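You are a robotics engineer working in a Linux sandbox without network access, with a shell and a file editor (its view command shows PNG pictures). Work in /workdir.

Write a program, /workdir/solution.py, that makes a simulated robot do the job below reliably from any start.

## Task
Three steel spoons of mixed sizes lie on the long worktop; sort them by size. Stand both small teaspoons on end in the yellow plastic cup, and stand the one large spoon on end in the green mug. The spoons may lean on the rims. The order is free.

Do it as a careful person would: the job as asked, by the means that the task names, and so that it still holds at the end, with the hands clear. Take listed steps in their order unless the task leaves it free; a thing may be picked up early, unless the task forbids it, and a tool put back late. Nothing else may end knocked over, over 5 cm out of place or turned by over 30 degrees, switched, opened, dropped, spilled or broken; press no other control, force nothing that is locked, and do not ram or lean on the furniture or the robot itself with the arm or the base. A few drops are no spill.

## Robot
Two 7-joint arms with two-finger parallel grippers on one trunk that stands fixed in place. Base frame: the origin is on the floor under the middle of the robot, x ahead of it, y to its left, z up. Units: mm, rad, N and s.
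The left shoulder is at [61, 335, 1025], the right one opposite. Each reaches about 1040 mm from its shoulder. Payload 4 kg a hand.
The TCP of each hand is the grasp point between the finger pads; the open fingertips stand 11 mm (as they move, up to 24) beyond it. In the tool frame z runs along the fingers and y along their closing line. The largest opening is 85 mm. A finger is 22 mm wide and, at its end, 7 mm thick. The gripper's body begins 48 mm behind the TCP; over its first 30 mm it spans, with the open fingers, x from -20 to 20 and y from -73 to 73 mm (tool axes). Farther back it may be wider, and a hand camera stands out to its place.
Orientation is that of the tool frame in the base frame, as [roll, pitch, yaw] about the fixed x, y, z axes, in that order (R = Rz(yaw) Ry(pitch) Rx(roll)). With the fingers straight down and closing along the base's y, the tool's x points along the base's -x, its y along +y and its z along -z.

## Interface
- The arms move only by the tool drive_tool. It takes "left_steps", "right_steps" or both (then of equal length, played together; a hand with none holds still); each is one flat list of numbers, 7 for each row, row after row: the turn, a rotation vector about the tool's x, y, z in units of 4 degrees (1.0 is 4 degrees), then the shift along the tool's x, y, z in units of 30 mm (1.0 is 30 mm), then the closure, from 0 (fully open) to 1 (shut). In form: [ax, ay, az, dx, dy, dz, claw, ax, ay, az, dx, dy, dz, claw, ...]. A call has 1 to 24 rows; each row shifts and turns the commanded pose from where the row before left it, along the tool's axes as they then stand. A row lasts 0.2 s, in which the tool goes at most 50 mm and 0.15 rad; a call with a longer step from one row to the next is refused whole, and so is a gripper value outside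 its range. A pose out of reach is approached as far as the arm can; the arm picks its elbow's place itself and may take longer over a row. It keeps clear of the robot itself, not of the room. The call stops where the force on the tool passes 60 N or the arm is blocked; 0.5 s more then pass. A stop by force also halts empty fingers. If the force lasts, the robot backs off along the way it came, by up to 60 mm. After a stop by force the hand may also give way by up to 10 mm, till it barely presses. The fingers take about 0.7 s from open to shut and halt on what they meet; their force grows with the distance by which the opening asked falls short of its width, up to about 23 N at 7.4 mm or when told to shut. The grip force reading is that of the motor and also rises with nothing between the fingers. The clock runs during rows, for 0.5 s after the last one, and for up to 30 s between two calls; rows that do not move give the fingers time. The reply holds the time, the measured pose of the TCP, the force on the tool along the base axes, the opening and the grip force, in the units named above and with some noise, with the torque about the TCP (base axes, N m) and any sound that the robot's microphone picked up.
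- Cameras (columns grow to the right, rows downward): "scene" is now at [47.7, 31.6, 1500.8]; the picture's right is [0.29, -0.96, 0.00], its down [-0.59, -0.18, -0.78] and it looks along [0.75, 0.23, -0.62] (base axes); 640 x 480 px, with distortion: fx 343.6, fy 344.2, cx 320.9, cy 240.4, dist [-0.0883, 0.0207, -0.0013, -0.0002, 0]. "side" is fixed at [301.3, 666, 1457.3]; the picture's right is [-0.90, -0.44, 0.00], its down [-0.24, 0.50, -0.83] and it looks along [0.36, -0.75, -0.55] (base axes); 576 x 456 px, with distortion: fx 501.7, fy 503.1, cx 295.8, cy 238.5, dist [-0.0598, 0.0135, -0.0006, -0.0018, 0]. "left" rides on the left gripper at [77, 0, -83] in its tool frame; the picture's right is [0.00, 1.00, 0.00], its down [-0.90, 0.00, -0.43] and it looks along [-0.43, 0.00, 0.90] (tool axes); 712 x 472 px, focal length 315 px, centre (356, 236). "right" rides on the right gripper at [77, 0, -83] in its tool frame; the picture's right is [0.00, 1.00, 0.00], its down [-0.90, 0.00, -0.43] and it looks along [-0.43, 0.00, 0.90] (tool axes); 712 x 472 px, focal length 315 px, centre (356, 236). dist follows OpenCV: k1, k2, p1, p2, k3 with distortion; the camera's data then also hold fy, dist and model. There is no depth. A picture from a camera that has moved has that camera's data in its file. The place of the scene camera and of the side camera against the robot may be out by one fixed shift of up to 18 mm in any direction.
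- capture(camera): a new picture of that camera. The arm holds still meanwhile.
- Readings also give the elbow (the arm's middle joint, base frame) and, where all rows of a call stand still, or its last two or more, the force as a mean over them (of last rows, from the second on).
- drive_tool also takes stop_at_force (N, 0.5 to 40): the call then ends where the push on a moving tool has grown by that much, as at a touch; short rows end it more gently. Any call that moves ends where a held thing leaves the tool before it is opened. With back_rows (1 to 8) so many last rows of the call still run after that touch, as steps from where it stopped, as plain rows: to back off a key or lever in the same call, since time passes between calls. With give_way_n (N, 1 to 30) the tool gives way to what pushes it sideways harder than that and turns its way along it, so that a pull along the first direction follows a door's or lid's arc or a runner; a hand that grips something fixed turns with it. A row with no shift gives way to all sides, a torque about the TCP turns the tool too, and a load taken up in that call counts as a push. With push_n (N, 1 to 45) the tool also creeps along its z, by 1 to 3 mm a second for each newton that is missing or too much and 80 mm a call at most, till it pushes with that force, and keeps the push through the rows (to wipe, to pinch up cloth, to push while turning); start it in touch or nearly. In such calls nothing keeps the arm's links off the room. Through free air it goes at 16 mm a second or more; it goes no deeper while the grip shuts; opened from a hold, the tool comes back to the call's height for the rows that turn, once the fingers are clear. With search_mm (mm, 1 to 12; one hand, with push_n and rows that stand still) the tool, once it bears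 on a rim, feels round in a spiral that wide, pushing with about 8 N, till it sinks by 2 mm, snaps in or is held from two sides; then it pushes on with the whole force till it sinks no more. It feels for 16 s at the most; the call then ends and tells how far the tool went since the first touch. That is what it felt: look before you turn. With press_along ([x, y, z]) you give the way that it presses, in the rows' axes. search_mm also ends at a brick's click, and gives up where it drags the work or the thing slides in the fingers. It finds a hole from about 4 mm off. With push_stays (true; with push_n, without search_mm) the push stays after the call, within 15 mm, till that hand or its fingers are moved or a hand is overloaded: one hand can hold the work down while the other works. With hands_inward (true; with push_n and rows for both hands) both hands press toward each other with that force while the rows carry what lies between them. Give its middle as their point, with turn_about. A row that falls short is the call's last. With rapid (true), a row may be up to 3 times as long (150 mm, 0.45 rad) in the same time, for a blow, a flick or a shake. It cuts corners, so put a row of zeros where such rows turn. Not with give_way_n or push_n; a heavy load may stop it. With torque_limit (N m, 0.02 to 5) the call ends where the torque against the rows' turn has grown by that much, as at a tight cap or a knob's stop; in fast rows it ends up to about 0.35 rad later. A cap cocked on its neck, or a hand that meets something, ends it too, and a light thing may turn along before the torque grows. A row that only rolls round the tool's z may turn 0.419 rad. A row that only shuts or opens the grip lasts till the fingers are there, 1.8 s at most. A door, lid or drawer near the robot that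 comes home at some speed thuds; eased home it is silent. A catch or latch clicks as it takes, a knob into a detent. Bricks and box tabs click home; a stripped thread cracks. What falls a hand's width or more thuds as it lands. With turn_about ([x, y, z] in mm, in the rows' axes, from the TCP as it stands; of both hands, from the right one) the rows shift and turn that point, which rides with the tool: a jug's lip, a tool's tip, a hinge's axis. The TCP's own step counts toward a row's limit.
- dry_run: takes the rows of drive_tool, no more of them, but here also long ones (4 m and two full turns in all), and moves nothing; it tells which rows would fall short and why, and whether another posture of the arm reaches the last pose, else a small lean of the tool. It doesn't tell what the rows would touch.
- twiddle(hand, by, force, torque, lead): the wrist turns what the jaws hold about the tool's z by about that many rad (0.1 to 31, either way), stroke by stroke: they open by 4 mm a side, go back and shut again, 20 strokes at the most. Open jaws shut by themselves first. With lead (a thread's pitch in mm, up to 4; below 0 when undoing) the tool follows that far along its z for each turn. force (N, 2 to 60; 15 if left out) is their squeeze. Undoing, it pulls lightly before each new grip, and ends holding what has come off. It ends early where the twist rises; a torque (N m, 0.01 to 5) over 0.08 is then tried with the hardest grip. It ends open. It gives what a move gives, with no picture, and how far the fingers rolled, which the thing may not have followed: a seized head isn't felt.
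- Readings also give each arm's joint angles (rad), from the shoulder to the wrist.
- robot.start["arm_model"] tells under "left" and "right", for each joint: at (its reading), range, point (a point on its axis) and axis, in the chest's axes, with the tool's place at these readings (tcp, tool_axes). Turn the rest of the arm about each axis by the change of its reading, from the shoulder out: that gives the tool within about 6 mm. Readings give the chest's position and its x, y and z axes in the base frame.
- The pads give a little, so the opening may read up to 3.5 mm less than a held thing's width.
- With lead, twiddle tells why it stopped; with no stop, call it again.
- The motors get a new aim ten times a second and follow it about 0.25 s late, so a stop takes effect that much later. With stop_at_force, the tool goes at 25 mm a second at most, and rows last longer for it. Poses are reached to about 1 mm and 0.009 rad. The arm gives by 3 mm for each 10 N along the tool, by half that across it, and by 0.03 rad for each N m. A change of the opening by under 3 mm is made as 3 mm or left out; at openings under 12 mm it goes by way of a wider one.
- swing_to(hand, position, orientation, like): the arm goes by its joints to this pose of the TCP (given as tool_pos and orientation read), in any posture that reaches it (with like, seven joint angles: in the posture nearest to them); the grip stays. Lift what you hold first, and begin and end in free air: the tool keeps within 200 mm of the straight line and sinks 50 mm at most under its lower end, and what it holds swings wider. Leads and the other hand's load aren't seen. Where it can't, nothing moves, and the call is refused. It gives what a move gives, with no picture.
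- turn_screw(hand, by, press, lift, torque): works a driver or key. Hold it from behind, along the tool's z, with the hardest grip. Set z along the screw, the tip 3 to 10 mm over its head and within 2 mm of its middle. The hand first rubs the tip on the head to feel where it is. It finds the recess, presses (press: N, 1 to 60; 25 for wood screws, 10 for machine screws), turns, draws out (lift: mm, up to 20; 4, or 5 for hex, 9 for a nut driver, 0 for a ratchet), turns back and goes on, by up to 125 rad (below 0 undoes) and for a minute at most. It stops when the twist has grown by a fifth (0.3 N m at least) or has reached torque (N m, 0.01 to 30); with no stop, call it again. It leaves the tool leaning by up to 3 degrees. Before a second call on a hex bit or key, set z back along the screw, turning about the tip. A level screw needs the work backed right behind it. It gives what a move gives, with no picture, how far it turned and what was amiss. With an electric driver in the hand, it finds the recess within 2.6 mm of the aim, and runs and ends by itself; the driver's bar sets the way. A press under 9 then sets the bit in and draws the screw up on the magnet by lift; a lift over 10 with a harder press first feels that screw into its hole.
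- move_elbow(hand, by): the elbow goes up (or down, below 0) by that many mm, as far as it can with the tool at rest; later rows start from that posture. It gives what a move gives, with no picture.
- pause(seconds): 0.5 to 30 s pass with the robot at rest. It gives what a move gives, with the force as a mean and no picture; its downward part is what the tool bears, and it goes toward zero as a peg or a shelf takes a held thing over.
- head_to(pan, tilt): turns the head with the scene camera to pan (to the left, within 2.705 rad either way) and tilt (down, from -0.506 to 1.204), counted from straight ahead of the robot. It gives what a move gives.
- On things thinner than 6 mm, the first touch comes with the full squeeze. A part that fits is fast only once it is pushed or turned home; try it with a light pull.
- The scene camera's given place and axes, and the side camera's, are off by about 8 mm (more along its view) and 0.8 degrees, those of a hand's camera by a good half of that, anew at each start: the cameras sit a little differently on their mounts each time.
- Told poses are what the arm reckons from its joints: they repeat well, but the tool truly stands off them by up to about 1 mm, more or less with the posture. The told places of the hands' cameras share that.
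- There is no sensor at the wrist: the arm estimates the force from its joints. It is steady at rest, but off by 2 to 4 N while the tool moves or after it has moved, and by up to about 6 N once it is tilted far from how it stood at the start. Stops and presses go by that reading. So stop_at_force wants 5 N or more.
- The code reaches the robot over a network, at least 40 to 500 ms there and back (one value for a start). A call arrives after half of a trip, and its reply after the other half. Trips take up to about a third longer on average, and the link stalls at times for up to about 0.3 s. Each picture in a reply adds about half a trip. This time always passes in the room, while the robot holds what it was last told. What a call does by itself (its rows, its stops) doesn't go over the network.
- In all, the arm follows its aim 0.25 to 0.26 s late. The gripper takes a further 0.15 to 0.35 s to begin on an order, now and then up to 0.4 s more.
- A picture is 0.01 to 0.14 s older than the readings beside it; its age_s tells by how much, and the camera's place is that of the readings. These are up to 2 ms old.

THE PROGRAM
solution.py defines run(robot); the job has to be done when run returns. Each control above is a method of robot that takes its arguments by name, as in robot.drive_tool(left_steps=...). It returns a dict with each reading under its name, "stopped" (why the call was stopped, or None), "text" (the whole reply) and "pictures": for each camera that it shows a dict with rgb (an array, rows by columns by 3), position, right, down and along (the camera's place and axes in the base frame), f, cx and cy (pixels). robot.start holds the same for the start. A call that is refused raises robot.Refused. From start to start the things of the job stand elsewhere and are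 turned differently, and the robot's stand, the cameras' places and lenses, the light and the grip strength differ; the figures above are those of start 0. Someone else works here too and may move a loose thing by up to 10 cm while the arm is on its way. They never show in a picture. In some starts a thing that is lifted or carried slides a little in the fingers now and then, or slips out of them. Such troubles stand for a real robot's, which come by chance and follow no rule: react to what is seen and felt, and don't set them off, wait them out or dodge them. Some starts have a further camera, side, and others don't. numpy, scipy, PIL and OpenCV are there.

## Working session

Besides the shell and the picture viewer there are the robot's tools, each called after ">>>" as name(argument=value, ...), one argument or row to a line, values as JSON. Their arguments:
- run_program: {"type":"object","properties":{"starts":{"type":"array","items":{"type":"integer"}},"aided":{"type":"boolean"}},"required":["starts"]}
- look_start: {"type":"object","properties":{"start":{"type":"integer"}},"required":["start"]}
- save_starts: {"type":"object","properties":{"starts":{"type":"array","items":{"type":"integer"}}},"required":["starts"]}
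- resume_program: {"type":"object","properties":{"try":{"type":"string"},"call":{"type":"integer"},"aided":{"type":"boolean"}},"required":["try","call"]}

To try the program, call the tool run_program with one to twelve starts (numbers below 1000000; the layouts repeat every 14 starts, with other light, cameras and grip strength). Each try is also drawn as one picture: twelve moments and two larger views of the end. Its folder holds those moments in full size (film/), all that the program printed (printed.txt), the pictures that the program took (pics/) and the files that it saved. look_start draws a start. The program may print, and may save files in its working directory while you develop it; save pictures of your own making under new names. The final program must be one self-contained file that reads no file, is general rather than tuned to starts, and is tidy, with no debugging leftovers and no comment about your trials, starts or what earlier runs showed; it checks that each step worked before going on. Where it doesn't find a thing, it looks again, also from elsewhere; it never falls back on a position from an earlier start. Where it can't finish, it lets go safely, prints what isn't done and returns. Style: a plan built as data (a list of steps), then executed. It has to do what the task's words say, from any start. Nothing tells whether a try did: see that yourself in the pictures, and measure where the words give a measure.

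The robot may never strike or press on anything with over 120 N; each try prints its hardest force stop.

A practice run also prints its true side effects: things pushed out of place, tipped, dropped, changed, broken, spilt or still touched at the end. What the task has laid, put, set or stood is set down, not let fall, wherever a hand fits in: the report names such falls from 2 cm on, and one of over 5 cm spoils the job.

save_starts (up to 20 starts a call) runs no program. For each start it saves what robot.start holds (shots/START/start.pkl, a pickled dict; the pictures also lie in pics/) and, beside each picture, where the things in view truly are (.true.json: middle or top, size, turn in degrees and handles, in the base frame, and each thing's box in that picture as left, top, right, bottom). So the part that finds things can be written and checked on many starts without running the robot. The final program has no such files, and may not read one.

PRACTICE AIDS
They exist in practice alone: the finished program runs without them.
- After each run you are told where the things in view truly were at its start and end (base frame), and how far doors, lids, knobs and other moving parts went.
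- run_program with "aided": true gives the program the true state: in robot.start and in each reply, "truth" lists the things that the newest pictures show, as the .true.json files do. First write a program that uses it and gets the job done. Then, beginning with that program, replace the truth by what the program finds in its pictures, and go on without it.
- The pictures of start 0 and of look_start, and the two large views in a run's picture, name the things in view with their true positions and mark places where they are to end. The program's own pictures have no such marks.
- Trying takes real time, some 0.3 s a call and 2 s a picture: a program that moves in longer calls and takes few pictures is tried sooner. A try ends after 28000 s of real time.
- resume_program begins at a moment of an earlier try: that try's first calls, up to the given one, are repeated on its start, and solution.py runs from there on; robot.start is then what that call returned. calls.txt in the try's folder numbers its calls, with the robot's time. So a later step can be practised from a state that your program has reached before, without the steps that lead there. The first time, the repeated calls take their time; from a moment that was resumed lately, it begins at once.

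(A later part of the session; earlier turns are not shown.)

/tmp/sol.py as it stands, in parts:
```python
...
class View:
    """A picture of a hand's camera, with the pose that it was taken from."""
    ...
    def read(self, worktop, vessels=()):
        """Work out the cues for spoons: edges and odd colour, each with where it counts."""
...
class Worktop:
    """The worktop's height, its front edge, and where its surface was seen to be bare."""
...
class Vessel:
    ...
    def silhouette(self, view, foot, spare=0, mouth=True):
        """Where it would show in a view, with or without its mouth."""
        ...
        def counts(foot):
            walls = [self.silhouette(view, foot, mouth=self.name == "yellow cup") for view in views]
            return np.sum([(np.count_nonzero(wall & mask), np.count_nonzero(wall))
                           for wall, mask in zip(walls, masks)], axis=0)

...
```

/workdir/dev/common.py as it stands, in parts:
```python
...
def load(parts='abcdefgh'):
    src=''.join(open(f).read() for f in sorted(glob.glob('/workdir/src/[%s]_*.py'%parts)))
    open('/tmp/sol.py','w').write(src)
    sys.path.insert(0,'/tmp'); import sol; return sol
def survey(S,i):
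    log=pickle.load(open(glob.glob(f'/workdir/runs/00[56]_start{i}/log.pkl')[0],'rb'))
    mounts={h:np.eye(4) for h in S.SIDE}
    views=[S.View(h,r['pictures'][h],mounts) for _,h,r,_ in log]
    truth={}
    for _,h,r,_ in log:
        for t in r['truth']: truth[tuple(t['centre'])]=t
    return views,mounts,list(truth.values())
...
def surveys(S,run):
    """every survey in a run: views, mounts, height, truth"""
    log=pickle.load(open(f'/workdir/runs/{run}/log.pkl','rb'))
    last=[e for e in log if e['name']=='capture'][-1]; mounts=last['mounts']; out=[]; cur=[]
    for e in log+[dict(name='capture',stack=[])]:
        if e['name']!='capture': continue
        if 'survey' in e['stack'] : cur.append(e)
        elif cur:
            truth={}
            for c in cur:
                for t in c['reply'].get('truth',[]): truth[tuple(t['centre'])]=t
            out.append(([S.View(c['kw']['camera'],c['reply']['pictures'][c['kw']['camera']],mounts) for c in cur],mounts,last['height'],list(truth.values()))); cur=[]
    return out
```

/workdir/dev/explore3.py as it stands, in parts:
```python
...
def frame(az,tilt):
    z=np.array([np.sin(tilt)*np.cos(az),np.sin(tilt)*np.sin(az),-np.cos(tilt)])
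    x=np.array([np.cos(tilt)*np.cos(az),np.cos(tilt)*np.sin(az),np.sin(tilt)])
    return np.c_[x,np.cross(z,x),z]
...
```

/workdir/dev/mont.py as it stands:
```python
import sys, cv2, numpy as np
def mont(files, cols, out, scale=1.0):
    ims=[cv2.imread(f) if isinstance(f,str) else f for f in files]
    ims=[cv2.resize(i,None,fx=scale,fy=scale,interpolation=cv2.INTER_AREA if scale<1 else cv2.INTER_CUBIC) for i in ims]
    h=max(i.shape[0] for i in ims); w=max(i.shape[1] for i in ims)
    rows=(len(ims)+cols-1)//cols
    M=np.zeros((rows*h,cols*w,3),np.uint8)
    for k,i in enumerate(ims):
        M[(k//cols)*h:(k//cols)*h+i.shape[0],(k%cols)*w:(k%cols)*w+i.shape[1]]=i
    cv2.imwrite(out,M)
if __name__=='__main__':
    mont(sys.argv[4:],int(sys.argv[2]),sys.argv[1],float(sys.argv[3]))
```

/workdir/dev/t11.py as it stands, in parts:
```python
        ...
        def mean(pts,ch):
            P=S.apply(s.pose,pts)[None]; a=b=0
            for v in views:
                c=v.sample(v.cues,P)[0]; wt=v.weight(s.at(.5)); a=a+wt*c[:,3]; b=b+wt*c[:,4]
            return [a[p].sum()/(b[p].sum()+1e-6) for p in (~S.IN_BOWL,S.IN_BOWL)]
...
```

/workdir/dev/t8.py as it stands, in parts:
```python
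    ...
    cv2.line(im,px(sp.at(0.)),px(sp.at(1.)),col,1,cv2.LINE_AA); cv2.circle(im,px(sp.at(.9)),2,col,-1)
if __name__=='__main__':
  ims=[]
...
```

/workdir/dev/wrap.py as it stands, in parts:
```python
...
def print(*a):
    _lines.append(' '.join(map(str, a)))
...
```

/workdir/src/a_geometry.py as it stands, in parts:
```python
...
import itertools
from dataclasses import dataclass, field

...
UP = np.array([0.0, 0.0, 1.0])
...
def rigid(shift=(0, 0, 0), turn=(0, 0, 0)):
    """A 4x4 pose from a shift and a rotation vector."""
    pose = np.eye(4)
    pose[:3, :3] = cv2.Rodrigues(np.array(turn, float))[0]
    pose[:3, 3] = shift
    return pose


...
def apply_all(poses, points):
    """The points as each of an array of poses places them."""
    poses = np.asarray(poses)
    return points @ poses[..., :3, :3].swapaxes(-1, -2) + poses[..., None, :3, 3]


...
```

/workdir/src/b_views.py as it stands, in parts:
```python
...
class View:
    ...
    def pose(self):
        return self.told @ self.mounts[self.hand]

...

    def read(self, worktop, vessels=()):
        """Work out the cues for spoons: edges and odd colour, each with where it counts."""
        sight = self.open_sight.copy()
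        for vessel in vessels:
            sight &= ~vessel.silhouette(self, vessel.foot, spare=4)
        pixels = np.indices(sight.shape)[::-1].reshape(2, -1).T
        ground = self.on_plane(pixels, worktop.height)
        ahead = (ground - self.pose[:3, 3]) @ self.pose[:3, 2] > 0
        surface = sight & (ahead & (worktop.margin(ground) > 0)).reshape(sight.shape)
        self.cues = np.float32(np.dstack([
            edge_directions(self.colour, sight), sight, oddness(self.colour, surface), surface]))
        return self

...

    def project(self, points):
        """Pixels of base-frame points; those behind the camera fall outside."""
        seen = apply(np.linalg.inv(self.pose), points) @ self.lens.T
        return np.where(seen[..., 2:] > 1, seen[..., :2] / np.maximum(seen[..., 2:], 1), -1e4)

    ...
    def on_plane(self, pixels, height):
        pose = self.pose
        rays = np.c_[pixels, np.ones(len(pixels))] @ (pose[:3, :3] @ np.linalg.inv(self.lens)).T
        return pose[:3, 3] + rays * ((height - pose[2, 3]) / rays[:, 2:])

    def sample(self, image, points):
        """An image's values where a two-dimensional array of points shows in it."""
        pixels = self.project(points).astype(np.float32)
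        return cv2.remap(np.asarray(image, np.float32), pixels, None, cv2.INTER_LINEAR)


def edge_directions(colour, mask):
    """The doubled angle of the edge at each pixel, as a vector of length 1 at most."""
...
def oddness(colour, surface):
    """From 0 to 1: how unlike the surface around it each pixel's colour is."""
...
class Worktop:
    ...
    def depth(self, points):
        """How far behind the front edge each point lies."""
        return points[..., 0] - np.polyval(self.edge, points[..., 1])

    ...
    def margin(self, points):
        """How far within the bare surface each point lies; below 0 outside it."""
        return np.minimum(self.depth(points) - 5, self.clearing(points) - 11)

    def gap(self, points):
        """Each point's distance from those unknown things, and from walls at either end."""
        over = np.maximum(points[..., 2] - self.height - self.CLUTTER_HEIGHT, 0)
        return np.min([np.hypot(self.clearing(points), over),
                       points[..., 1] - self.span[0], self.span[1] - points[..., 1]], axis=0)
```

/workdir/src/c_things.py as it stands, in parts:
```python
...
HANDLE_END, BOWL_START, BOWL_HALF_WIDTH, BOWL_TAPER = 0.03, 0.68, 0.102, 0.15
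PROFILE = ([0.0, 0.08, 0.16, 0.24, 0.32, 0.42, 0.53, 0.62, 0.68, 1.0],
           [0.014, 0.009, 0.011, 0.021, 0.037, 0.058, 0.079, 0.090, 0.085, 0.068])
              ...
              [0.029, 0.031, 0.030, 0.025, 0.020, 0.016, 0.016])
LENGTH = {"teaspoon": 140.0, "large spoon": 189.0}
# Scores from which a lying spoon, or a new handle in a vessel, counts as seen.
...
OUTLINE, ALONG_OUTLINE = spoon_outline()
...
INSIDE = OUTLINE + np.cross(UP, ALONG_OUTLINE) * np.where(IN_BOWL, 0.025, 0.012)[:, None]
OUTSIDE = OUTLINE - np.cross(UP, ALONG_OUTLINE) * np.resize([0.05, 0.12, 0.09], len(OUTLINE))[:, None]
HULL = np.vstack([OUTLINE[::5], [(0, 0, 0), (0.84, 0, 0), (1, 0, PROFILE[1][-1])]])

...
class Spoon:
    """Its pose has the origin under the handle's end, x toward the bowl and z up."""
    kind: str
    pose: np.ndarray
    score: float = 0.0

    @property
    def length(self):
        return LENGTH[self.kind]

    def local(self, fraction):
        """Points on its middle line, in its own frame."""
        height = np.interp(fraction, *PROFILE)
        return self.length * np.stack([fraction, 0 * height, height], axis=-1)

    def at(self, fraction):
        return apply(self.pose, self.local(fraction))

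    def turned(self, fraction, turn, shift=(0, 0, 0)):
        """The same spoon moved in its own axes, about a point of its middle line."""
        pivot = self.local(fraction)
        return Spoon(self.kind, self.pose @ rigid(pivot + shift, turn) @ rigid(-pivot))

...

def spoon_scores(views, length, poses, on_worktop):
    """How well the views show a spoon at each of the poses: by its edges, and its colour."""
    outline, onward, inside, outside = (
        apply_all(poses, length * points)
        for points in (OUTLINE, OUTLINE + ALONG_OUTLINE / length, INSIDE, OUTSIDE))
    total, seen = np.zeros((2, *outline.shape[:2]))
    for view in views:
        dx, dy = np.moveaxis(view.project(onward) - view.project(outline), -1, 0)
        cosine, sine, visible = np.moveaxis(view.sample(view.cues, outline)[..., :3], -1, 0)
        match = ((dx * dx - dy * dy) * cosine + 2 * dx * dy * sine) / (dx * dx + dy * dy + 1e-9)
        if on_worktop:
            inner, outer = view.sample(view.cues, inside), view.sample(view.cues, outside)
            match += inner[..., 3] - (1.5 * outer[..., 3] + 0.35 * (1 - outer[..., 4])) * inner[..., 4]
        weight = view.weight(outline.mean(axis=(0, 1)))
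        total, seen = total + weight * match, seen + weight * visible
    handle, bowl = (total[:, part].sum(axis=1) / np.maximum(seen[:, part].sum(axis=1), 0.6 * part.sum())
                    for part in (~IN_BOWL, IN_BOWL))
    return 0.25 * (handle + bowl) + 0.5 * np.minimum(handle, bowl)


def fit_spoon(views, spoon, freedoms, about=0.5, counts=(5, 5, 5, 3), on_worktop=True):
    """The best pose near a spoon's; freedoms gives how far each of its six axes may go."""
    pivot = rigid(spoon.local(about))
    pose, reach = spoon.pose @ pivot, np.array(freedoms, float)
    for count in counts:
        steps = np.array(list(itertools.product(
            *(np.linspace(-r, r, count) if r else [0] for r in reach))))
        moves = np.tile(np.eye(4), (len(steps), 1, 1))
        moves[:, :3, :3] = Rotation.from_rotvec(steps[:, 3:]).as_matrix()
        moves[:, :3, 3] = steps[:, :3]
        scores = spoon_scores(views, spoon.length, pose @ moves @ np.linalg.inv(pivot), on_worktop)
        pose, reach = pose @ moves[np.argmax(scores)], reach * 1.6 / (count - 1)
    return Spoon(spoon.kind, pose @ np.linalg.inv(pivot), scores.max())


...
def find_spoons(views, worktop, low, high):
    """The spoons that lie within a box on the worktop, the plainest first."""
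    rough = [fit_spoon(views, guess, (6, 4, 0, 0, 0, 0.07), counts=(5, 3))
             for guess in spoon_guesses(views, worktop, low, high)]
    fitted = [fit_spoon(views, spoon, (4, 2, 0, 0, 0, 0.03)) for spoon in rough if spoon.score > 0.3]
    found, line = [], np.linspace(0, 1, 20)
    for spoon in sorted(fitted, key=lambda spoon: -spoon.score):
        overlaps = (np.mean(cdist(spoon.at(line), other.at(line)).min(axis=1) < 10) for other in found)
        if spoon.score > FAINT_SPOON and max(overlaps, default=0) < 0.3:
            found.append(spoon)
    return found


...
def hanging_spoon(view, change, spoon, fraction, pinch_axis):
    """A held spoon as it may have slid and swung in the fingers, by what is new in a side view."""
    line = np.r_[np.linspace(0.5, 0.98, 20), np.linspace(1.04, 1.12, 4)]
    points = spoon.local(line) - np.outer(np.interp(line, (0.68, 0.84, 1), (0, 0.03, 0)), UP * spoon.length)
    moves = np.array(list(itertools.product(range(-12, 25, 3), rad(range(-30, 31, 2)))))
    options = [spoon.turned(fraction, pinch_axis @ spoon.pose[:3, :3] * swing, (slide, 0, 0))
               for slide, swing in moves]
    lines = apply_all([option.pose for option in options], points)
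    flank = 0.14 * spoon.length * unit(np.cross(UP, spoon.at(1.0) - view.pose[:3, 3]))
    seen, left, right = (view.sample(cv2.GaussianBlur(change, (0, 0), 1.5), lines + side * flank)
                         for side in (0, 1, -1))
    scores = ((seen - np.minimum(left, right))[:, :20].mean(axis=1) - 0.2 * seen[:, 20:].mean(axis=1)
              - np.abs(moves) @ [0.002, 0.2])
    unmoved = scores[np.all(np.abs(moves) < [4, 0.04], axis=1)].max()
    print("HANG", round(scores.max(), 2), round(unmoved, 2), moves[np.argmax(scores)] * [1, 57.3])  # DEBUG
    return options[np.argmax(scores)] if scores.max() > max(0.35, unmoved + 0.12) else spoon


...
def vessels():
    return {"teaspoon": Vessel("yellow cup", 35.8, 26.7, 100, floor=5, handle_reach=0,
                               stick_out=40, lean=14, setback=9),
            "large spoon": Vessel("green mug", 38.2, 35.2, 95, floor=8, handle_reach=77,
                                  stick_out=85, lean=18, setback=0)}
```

View /workdir/v/a.png

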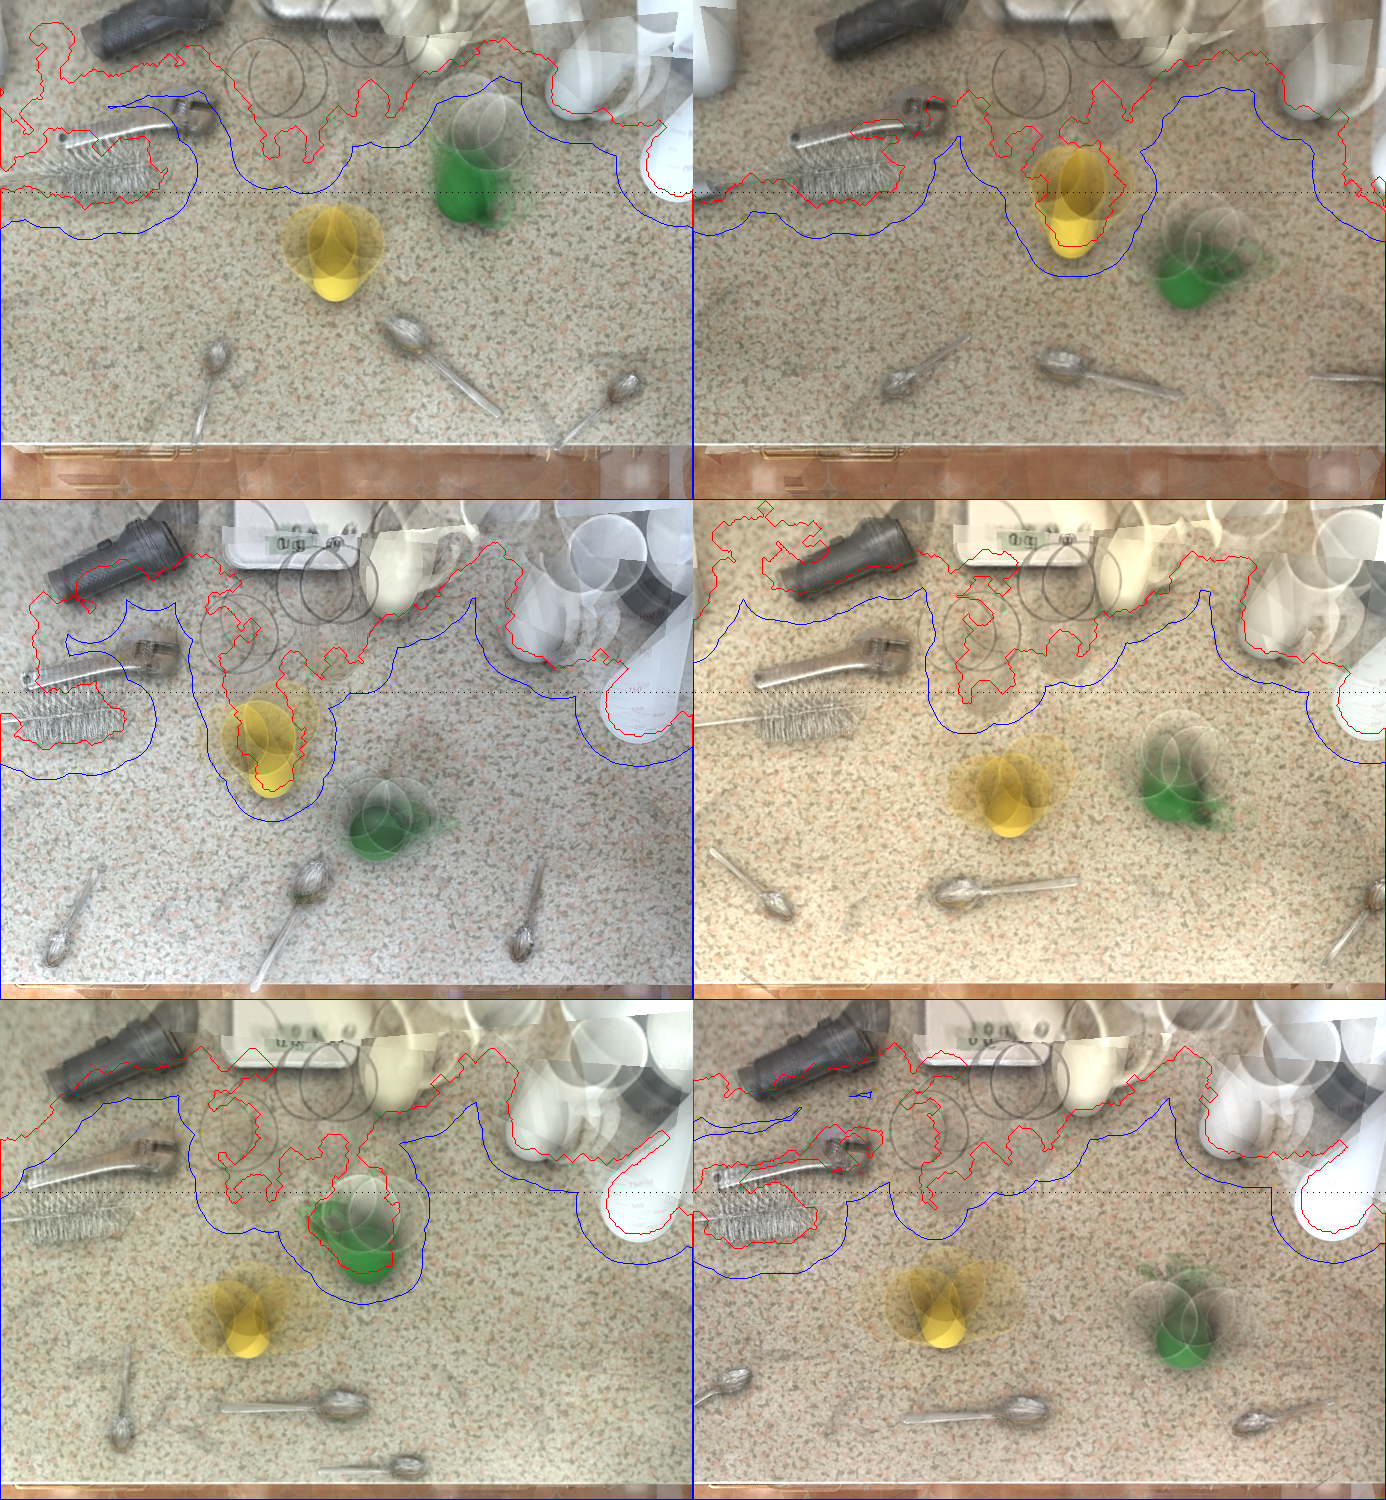

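```bash
cd /workdir && cp -r src /tmp/src_v2 && python3 - <<'EOF'
def sub(p,*pairs):
    s=open(p).read()
    for a,b in pairs:
        assert a in s,(p,a)
        s=s.replace(a,b)
    open(p,'w').write(s)
sub('src/a_geometry.py',('from dataclasses import dataclass, field','from dataclasses import dataclass, field, replace'))
sub('src/c_things.py',
('''HULL = np.vstack([OUTLINE[::5], [(0, 0, 0), (0.84, 0, 0), (1, 0, PROFILE[1][-1])]])''',
 '''BOWL_BOTTOM = (0.84, 0, 0)
HULL = np.vstack([OUTLINE[::5], [(0, 0, 0), BOWL_BOTTOM, (1, 0, PROFILE[1][-1])]])'''),
('''    score: float = 0.0

    @property
    def length(self):
        return LENGTH[self.kind]

    def local(self, fraction):
        """Points on its middle line, in its own frame."""
        height = np.interp(fraction, *PROFILE)
        return self.length * np.stack([fraction, 0 * height, height], axis=-1)
''','''    face_down: bool = False
    score: float = 0.0

    @property
    def length(self):
        return LENGTH[self.kind]

    def shape(self, points):
        """Points of the model spoon in its own frame; face down, it rests on its bowl's rim."""
        x, y, z = np.moveaxis(np.asarray(points, float), -1, 0)
        return self.length * np.stack([x, y, 0.125 - 0.053 * x - z if self.face_down else z], axis=-1)

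    def local(self, fraction):
        """Points on its middle line, in its own frame."""
        height = np.interp(fraction, *PROFILE)
        return self.shape(np.stack([fraction, 0 * height, height], axis=-1))

    def placed(self, pose):
        return replace(self, pose=pose)
'''),
('return Spoon(self.kind, self.pose @ rigid(pivot + shift, turn) @ rigid(-pivot))','return self.placed(self.pose @ rigid(pivot + shift, turn) @ rigid(-pivot))'),
('def spoon_scores(views, length, poses, on_worktop):\n    """How well the views show a spoon at','def spoon_scores(views, spoon, poses, on_worktop):\n    """How well the views show this spoon at'),
('''        apply_all(poses, length * points)
        for points in (OUTLINE, OUTLINE + ALONG_OUTLINE / length, INSIDE, OUTSIDE))''','''        apply_all(poses, spoon.shape(points))
        for points in (OUTLINE, OUTLINE + ALONG_OUTLINE / spoon.length, INSIDE, OUTSIDE))'''),
('spoon_scores(views, spoon.length, pose','spoon_scores(views, spoon, pose'),
('return Spoon(spoon.kind, pose @ np.linalg.inv(pivot), scores.max())','return replace(spoon, pose=pose @ np.linalg.inv(pivot), score=scores.max())'),
('''    rough = [fit_spoon(views, guess, (6, 4, 0, 0, 0, 0.07), counts=(5, 3))
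             for guess in spoon_guesses(views, worktop, low, high)]
''','''    rough = [fit_spoon(views, replace(guess, face_down=face_down), (6, 4, 0, 0, 0, 0.07), counts=(5, 3))
             for guess in spoon_guesses(views, worktop, low, high) for face_down in (False, True)]
'''),
('''    for spoon in sorted(fitted, key=lambda spoon: -spoon.score):''','''    for spoon in sorted(fitted, key=lambda spoon: 0.03 * spoon.face_down - spoon.score):'''),
('''    points = spoon.local(line) - np.outer(np.interp(line, (0.68, 0.84, 1), (0, 0.03, 0)), UP * spoon.length)
''','''    sag = np.interp(line, (BOWL_START, BOWL_BOTTOM[0], 1), (0, 0.03, 0))
    points = spoon.shape(np.c_[line, 0 * line, np.interp(line, *PROFILE) - sag])
'''))
EOF
cat > dev/t22.py <<'EOF'
from common import *
import io,contextlib
S=load('abc'); S.FAINT_SPOON=0.35
def tours(run):
    log=pickle.load(open(f'{run}/log.pkl','rb'))
    last=[e for e in log if e['name']=='capture'][-1]; mounts=last['mounts']; out=[]; cur=[]
    for e in log:
        if e['name']!='capture' or 'survey' not in e['stack']: continue
        h=e['kw']['camera']; cur.append(e)
        if h=='right' and S.np.linalg.norm(e['poses'][h][:3,3]-[580,-330,1080])<8:
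            truth={}
            for c in cur:
                for t in c['reply'].get('truth',[]): truth[tuple(np.round(t['centre']))]=t
            second=np.linalg.norm(cur[0]['poses']['left'][:3,3]-[660,400,1060])>8
            out.append((second,[S.View(c['kw']['camera'],c['reply']['pictures'][c['kw']['camera']],mounts) for c in cur],[t for t in truth.values() if 'spoon' in t['name'] and t['centre'][2]<810],cur[0]['feet'])); cur=[]
    return out,last['height'],last['feet']
def report(found,truth):
    o=[];used=set()
    for t in truth:
        m=[s for s in found if np.linalg.norm(s.at(0.5)[:2]-t['centre'][:2])<12 and (s.kind=='teaspoon')==(t['size'][0]<150)]
        used|={id(s) for s in m}
        o.append(f"{t['centre'][0]:.0f},{t['centre'][1]:.0f}="+(f"{m[0].score:.2f}{'F'*m[0].face_down}" if m else 'MISS'))
    f=[s for s in found if id(s) not in used][:2]
    return ' '.join(o)+' || '+' '.join(f"{s.at(.5)[0]:.0f},{s.at(.5)[1]:.0f}={s.score:.2f}" for s in f)
if __name__=='__main__':
  for run in sys.argv[1:]:
    T,z,feet=tours('/workdir/runs/'+run); w=S.Worktop(T[0][1],z); ves=S.vessels()
    for k in ves: ves[k].foot=feet[k]
    seen=set()
    for second,views,truth,_ in T:
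        key=(second,tuple(sorted(tuple(np.round(np.array(t['centre'])/5)) for t in truth)))
        if key in seen: continue
        seen.add(key)
        t0=time.time(); found=S.find_spoons([v.read(w,ves.values()) for v in views],w,(500,-800),(1100,800))
        print(run[-2:],'2nd' if second else '1st',len(views),report(found,truth),f'{time.time()-t0:.0f}s',flush=True)
EOF
cd dev; OMP_NUM_THREADS=1 python3 t22.py 011_start17 011_start19 011_start15 > /tmp/o1 & OMP_NUM_THREADS=1 python3 t22.py 011_start26 011_start27 011_start24 > /tmp/o2; wait; cat /tmp/o1 /tmp/o2
```

```text
17 1st 10 737,180=0.80 767,-127=0.87 711,-323=0.82 || 1074,247=0.41 1092,-275=0.38 7s
17 1st 10 737,180=0.79 767,-127=0.87 937,-35=0.71 || 1075,248=0.43 1091,-275=0.38 7s
17 1st 10 985,40=0.66F 767,-127=0.86 937,-35=0.69 || 1075,248=0.43 998,32=0.40 9s
17 2nd 14 985,40=0.63F 767,-127=0.87 937,-35=0.63 || 1080,260=0.53 1079,258=0.51 12s
17 1st 10 985,40=0.63F 1010,-101=0.70 937,-35=0.65 || 1075,246=0.42 998,31=0.41 9s
17 2nd 14 985,40=0.64F 1010,-101=0.70 937,-35=0.64 || 1080,260=0.51 1079,259=0.50 10s
19 1st 10 773,146=0.75 755,-92=0.85 756,-420=0.81 ||  7s
19 1st 10 773,146=0.79 755,-92=0.81 827,-50=0.84 || 835,-29=0.44 7s
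19 1st 10 773,146=0.77 755,-92=0.85 962,66=0.54 ||  9s
19 2nd 14 773,146=0.78 755,-92=0.93 962,66=0.66 || 783,134=0.48 11s
19 1st 10 1000,-39=MISS 755,-92=0.85 962,66=0.54 ||  7s
19 2nd 14 1000,-39=MISS 755,-92=0.93 962,66=0.59 || 979,446=0.39 10s
19 1st 10 1000,-39=MISS 962,66=0.53 ||  7s
19 2nd 14 1000,-39=MISS 962,66=0.61 || 978,446=0.39 9s
15 1st 10 703,197=0.88 752,-24=0.96 691,-363=0.97 || 1028,257=0.49 1026,253=0.47 10s
15 1st 10 703,197=0.85 752,-24=0.98 986,23=MISS || 1020,265=0.43 923,529=0.44 10s
15 1st 10 703,197=0.85 835,-106=0.86 986,23=MISS || 1022,248=0.43 923,529=0.45 9s
15 1st 10 703,197=0.86 895,-56=0.73 986,23=MISS || 1023,247=0.43 923,529=0.44 9s
26 1st 10 707,356=0.71 695,78=0.77 718,-240=0.77 || 1018,323=0.38 1034,310=0.38 7s
26 1st 10 707,356=0.71 695,78=0.77 788,-249=0.82 || 1018,322=0.39 1034,309=0.38 7s
26 1st 10 707,356=0.71 695,78=0.77 983,14=0.69F || 1018,323=0.42 8s
26 2nd 14 707,356=0.77 695,78=0.80 983,14=0.60F || 1027,308=0.49 1026,308=0.48 13s
26 1st 10 983,14=0.67F || 1027,305=0.44 1025,302=0.40 8s
26 2nd 14 983,14=0.56F || 1027,308=0.49 1025,306=0.51 10s
27 1st 10 750,375=1.00 742,43=0.97 697,-410=0.73 || 944,462=0.51 1028,257=0.50 9s
27 1st 10 750,375=0.99 742,43=0.99 985,17=0.60 || 944,464=0.51 946,458=0.46 10s
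27 2nd 14 750,375=0.96 742,43=1.06 985,17=MISS || 1029,261=0.57 1027,259=0.58 15s
27 1st 10 666,275=0.95 742,43=0.99 985,17=0.54 || 942,475=0.50 1028,256=0.49 11s
27 2nd 14 666,275=1.00 742,43=1.05 985,17=MISS || 1028,263=0.58 1028,258=0.59 14s
27 1st 10 985,17=0.57 || 944,463=0.51 946,451=0.47 9s
27 2nd 14 985,17=0.45 || 1029,262=0.59 1028,258=0.58 12s
24 1st 10 731,289=0.96 720,70=0.96 640,-32=0.83 || 1021,303=0.38 1022,302=0.38 8s
24 1st 10 731,289=0.96 720,70=0.69 687,9=0.70 || 751,286=0.50 1027,303=0.42 8s
24 1st 10 720,70=0.69 687,9=0.68 || 1027,303=0.43 1021,304=0.37 8s
24 2nd 14 720,70=0.73 687,9=0.71 || 705,531=0.58 1026,307=0.53 13s
```

```bash
cd /workdir && cat > dev/sub.py <<'EOF'
def sub(p,*pairs):
    s=open(p).read()
    for a,b in pairs:
        assert a in s,(p,a)
        s=s.replace(a,b)
    open(p,'w').write(s)
def between(p,a,b,new):
    s=open(p).read(); i=s.index(a); j=s.index(b,i) if b else len(s)
    open(p,'w').write(s[:i]+new+s[j:])
EOF
python3 - <<'EOF'
import sys; sys.path.insert(0,'dev')
from sub import *
between('src/b_views.py','    def read(self','    def project(self','''    def read(self, worktop, vessels=(), earlier=None, spoons_then=()):
        """Work out the cues for spoons: edges and odd colour, each with where it counts.

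        What has changed since an earlier view counts as odd too, except where spoons lay then.
        """
        sight = self.open_sight.copy()
        for vessel in vessels:
            sight &= ~vessel.silhouette(self, vessel.foot, spare=4)
        ground = self.ground(worktop.height)
        ahead = sight & ((ground - self.pose[:3, 3]) @ self.pose[:3, 2] > 0)
        surface = ahead & (worktop.margin(ground) > 0)
        odd = oddness(self.colour, surface)
        if earlier:
            surface = ahead & (worktop.depth(ground) > 5)
            vacant = np.all([spoon.gap(ground) > 20 for spoon in spoons_then], axis=0)
            odd = np.maximum(odd, np.sqrt(self.change(earlier, worktop.height)) * surface * vacant)
        self.cues = np.float32(np.dstack([edge_directions(self.colour, sight), sight, odd, surface]))
        return self

    def change(self, earlier, height):
        """From 0 to 1: how much each pixel differs from an earlier view from the same pose."""
        ground = self.ground(height)
        ground += 2 * (self.pose[:3, 3] - ground) * ((ground - self.pose[:3, 3]) @ self.pose[:3, 2] < 0)[..., None]
        before = earlier.sample(earlier.colour, ground)
        contrast = ndimage.morphological_gradient(before, (5, 5, 1)).mean(axis=2, keepdims=True)
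        return oddness((self.colour - before) / (0.15 + contrast), self.open_sight) ** 4

    def ground(self, height):
        """Where each pixel's line of sight meets a level plane."""
        pixels = np.indices(self.grey.shape)[::-1].reshape(2, -1).T
        return self.on_plane(pixels, height).reshape(*self.grey.shape, 3)

''')
EOF
cat > dev/t23.py <<'EOF'
from t22 import *
for run in sys.argv[1:]:
    T,z,feet=tours('/workdir/runs/'+run); w=S.Worktop(T[0][1],z); ves=S.vessels()
    for k in ves: ves[k].foot=feet[k]
    seen=set(); first=T[0][1]
    then=S.find_spoons([v.read(w,ves.values()) for v in first],w,(500,-800),(1100,800))[:3]
    for second,views,truth,_ in T[1:]:
        key=(second,tuple(sorted(tuple(np.round(np.array(t['centre'])/5)) for t in truth)))
        if key in seen or second: continue
        seen.add(key)
        off=max(np.abs(v.project(v.ground(z)[200,356])-f.project(v.ground(z)[200,356])).max() for v,f in zip(views,first))
        t0=time.time(); found=S.find_spoons([v.read(w,ves.values(),f,then) for v,f in zip(views,first)],w,(500,-800),(1100,800))
        print(run[-2:],f'off {off:.1f}',report(found,truth),f'{time.time()-t0:.0f}s',flush=True)
EOF
cd dev; OMP_NUM_THREADS=1 python3 t23.py 011_start17 011_start19 011_start15 > /tmp/o1 & OMP_NUM_THREADS=1 python3 t23.py 011_start26 011_start27 011_start24 010_start4 > /tmp/o2; wait; cat /tmp/o1 /tmp/o2
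```

```text
17 off 1.3 737,180=0.79 767,-127=0.86 937,-35=0.78 || 1075,248=0.46 1090,-278=0.45 11s
17 off 2.1 985,40=0.73F 767,-127=0.85 937,-35=0.75 || 1074,247=0.46 1090,-278=0.48 12s
17 off 1.6 985,40=0.68F 1010,-101=0.75 937,-35=0.68 || 1075,247=0.45 998,32=0.45 11s
19 off 1.8 773,146=0.79 755,-92=0.79 827,-50=0.82 || 834,-31=0.48 784,131=0.44 10s
19 off 1.0 773,146=0.77 755,-92=0.84 962,66=0.64 || 784,132=0.43 11s
19 off 2.0 1000,-39=MISS 755,-92=0.82 962,66=0.66 ||  10s
19 off 1.5 1000,-39=MISS 962,66=0.62 ||  10s
15 off 1.7 703,197=0.85 752,-24=0.98 986,23=0.63 || 1020,295=0.53 1028,257=0.50 12s
15 off 1.4 703,197=0.84 835,-106=0.97 986,23=0.61 || 1020,293=0.53 1009,25=0.52 13s
15 off 1.3 703,197=0.86 895,-56=0.78 986,23=0.55 || 1020,296=0.53 1029,257=0.48 13sTraceback (most recent call last):
  File "/workdir/dev/t23.py", line 3, in <module>
    T,z,feet=tours('/workdir/runs/'+run); w=S.Worktop(T[0][1],z); ves=S.vessels()
             ~~~~~^^^^^^^^^^^^^^^^^^^^^^
  File "/workdir/dev/t22.py", line 10, in tours
    if h=='right' and S.np.linalg.norm(e['poses'][h][:3,3]-[580,-330,1080])<8:
                      ^^^^
AttributeError: module 'sol' has no attribute 'np'
```

```bash
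cd /workdir && python3 - <<'EOF'
import sys; sys.path.insert(0,'dev')
from sub import *
sub('dev/common.py',("""    open('/tmp/sol.py','w').write(src)
    sys.path.insert(0,'/tmp'); import sol; return sol""","""    import os,importlib
    os.makedirs('/tmp/sol',exist_ok=True); name=f'sol{os.getpid()}'; open(f'/tmp/sol/{name}.py','w').write(src)
    sys.path.insert(0,'/tmp/sol'); return importlib.import_module(name)"""))
sub('src/b_views.py',("odd = np.maximum(odd, np.sqrt(self.change(earlier, worktop.height)) * surface * vacant)","odd = np.where(vacant, GAIN * self.change(earlier, worktop.height) ** POWER * surface, odd)"))
sub('dev/t23.py',("        t0=time.time(); found","        for S.GAIN,S.POWER in ((1.4,0.5),(1.6,0.25)):\n          t0=time.time(); found"),("        print(run[-2:],f'off {off:.1f}'","          print(run[-2:],S.POWER"))
EOF
cd dev; OMP_NUM_THREADS=1 python3 t23.py 011_start17 011_start19 011_start15 > /tmp/o1 & OMP_NUM_THREADS=1 python3 t23.py 011_start26 011_start27 011_start24 010_start4 > /tmp/o2; wait; cat /tmp/o1 /tmp/o2 | sort -s -k2,2
```

```text
17 0.25 737,180=0.79 767,-127=0.83 937,-35=0.92 || 952,-22=0.57 11s
17 0.25 985,40=1.02F 767,-127=0.82 937,-35=0.90 || 996,33=0.75 921,-4=0.53 11s
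17 0.25 985,40=0.97F 1010,-101=0.96 937,-35=0.79 || 996,32=0.72 918,2=0.50 13s
19 0.25 773,146=0.79 755,-92=0.73 827,-50=0.97 || 833,-31=0.70 784,131=0.38 11s
19 0.25 773,146=0.76 755,-92=0.80 962,66=0.74 || 976,74=0.55 11s
19 0.25 1000,-39=MISS 755,-92=0.78 962,66=0.78 || 956,-2=0.53 963,6=0.50 12s
19 0.25 1000,-39=MISS 962,66=0.71 || 956,-2=0.52 961,6=0.49 12s
15 0.25 703,197=0.84 752,-24=0.96 986,23=0.91 || 630,-342=0.39 14s
15 0.25 703,197=0.84 835,-106=1.30 986,23=0.82 ||  14s
15 0.25 703,197=0.85 895,-56=0.96 986,23=0.65 ||  13s
26 0.25 707,356=0.71 695,78=0.73 788,-249=0.85 ||  12s
26 0.25 707,356=0.71 695,78=0.74 983,14=1.20F || 986,25=0.79 11s
26 0.25 983,14=1.18F || 992,31=0.68 918,-72=0.43 11s
27 0.25 750,375=0.99 742,43=0.98 985,17=1.02 || 684,-397=0.52 682,-397=0.48 13s
27 0.25 666,275=MISS 742,43=0.98 985,17=0.99 || 669,290=0.91 668,289=0.86 12s
27 0.25 985,17=0.91 || 688,-401=0.65 683,-399=0.59 13s
24 0.25 731,289=0.94 720,70=0.59 687,9=0.87 || 628,538=0.42 751,285=0.42 13s
24 0.25 720,70=0.61 687,9=0.86 || 725,437=0.42 622,356=0.42 14s
t4 0.25 730,516=1.05 709,84=0.79 709,-318=0.85 || 722,530=0.90 628,527=0.37 13s
t4 0.25  || 627,526=0.39 626,533=0.39 11s
17 0.5 737,180=0.80 767,-127=0.91 937,-35=1.11 || 952,-21=0.63 916,-52=0.43 10s
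17 0.5 985,40=1.14F 767,-127=0.89 937,-35=1.10 || 1002,30=0.75 921,-4=0.61 12s
17 0.5 985,40=1.07F 1010,-101=1.08 937,-35=1.00 || 998,32=0.75 1064,-91=0.59 14s
19 0.5 773,146=0.80 755,-92=0.82 827,-50=1.13 || 834,-31=0.76 779,140=0.51 12s
19 0.5 773,146=0.77 755,-92=0.88 962,66=0.93 || 985,465=0.47 12s
19 0.5 1000,-39=MISS 755,-92=0.85 962,66=0.97 || 957,-3=0.53 963,5=0.52 12s
19 0.5 1000,-39=MISS 962,66=0.91 || 958,1=0.53 962,6=0.53 12s
15 0.5 703,197=0.85 752,-24=1.02 986,23=1.03 || 630,-342=0.38 14s
15 0.5 703,197=0.85 835,-106=1.42 986,23=0.95 || 894,-12=0.43 15s
15 0.5 703,197=0.86 895,-56=1.09 986,23=0.81 ||  14s
26 0.5 707,356=0.71 695,78=0.80 788,-249=0.97 ||  10s
26 0.5 707,356=0.71 695,78=0.81 983,14=1.28F || 992,31=0.74 12s
26 0.5 983,14=1.25F || 993,31=0.67 918,-72=0.42 11s
27 0.5 750,375=1.00 742,43=1.03 985,17=1.17 || 684,-397=0.55 684,-399=0.50 13s
27 0.5 666,275=0.98 742,43=1.03 985,17=1.14 || 684,-397=0.55 681,-397=0.51 15s
27 0.5 985,17=1.09 || 684,-397=0.69 681,-397=0.61 13s
24 0.5 731,289=0.95 720,70=0.67 687,9=0.92 || 751,285=0.51 628,528=0.36 13s
24 0.5 720,70=0.69 687,9=0.91 || 949,76=0.49 942,75=0.45 15s
t4 0.5 730,516=1.09 709,84=0.85 709,-318=0.85 || 722,530=0.91 627,527=0.38 14s
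t4 0.5  || 627,527=0.38 624,531=0.37 11s
```

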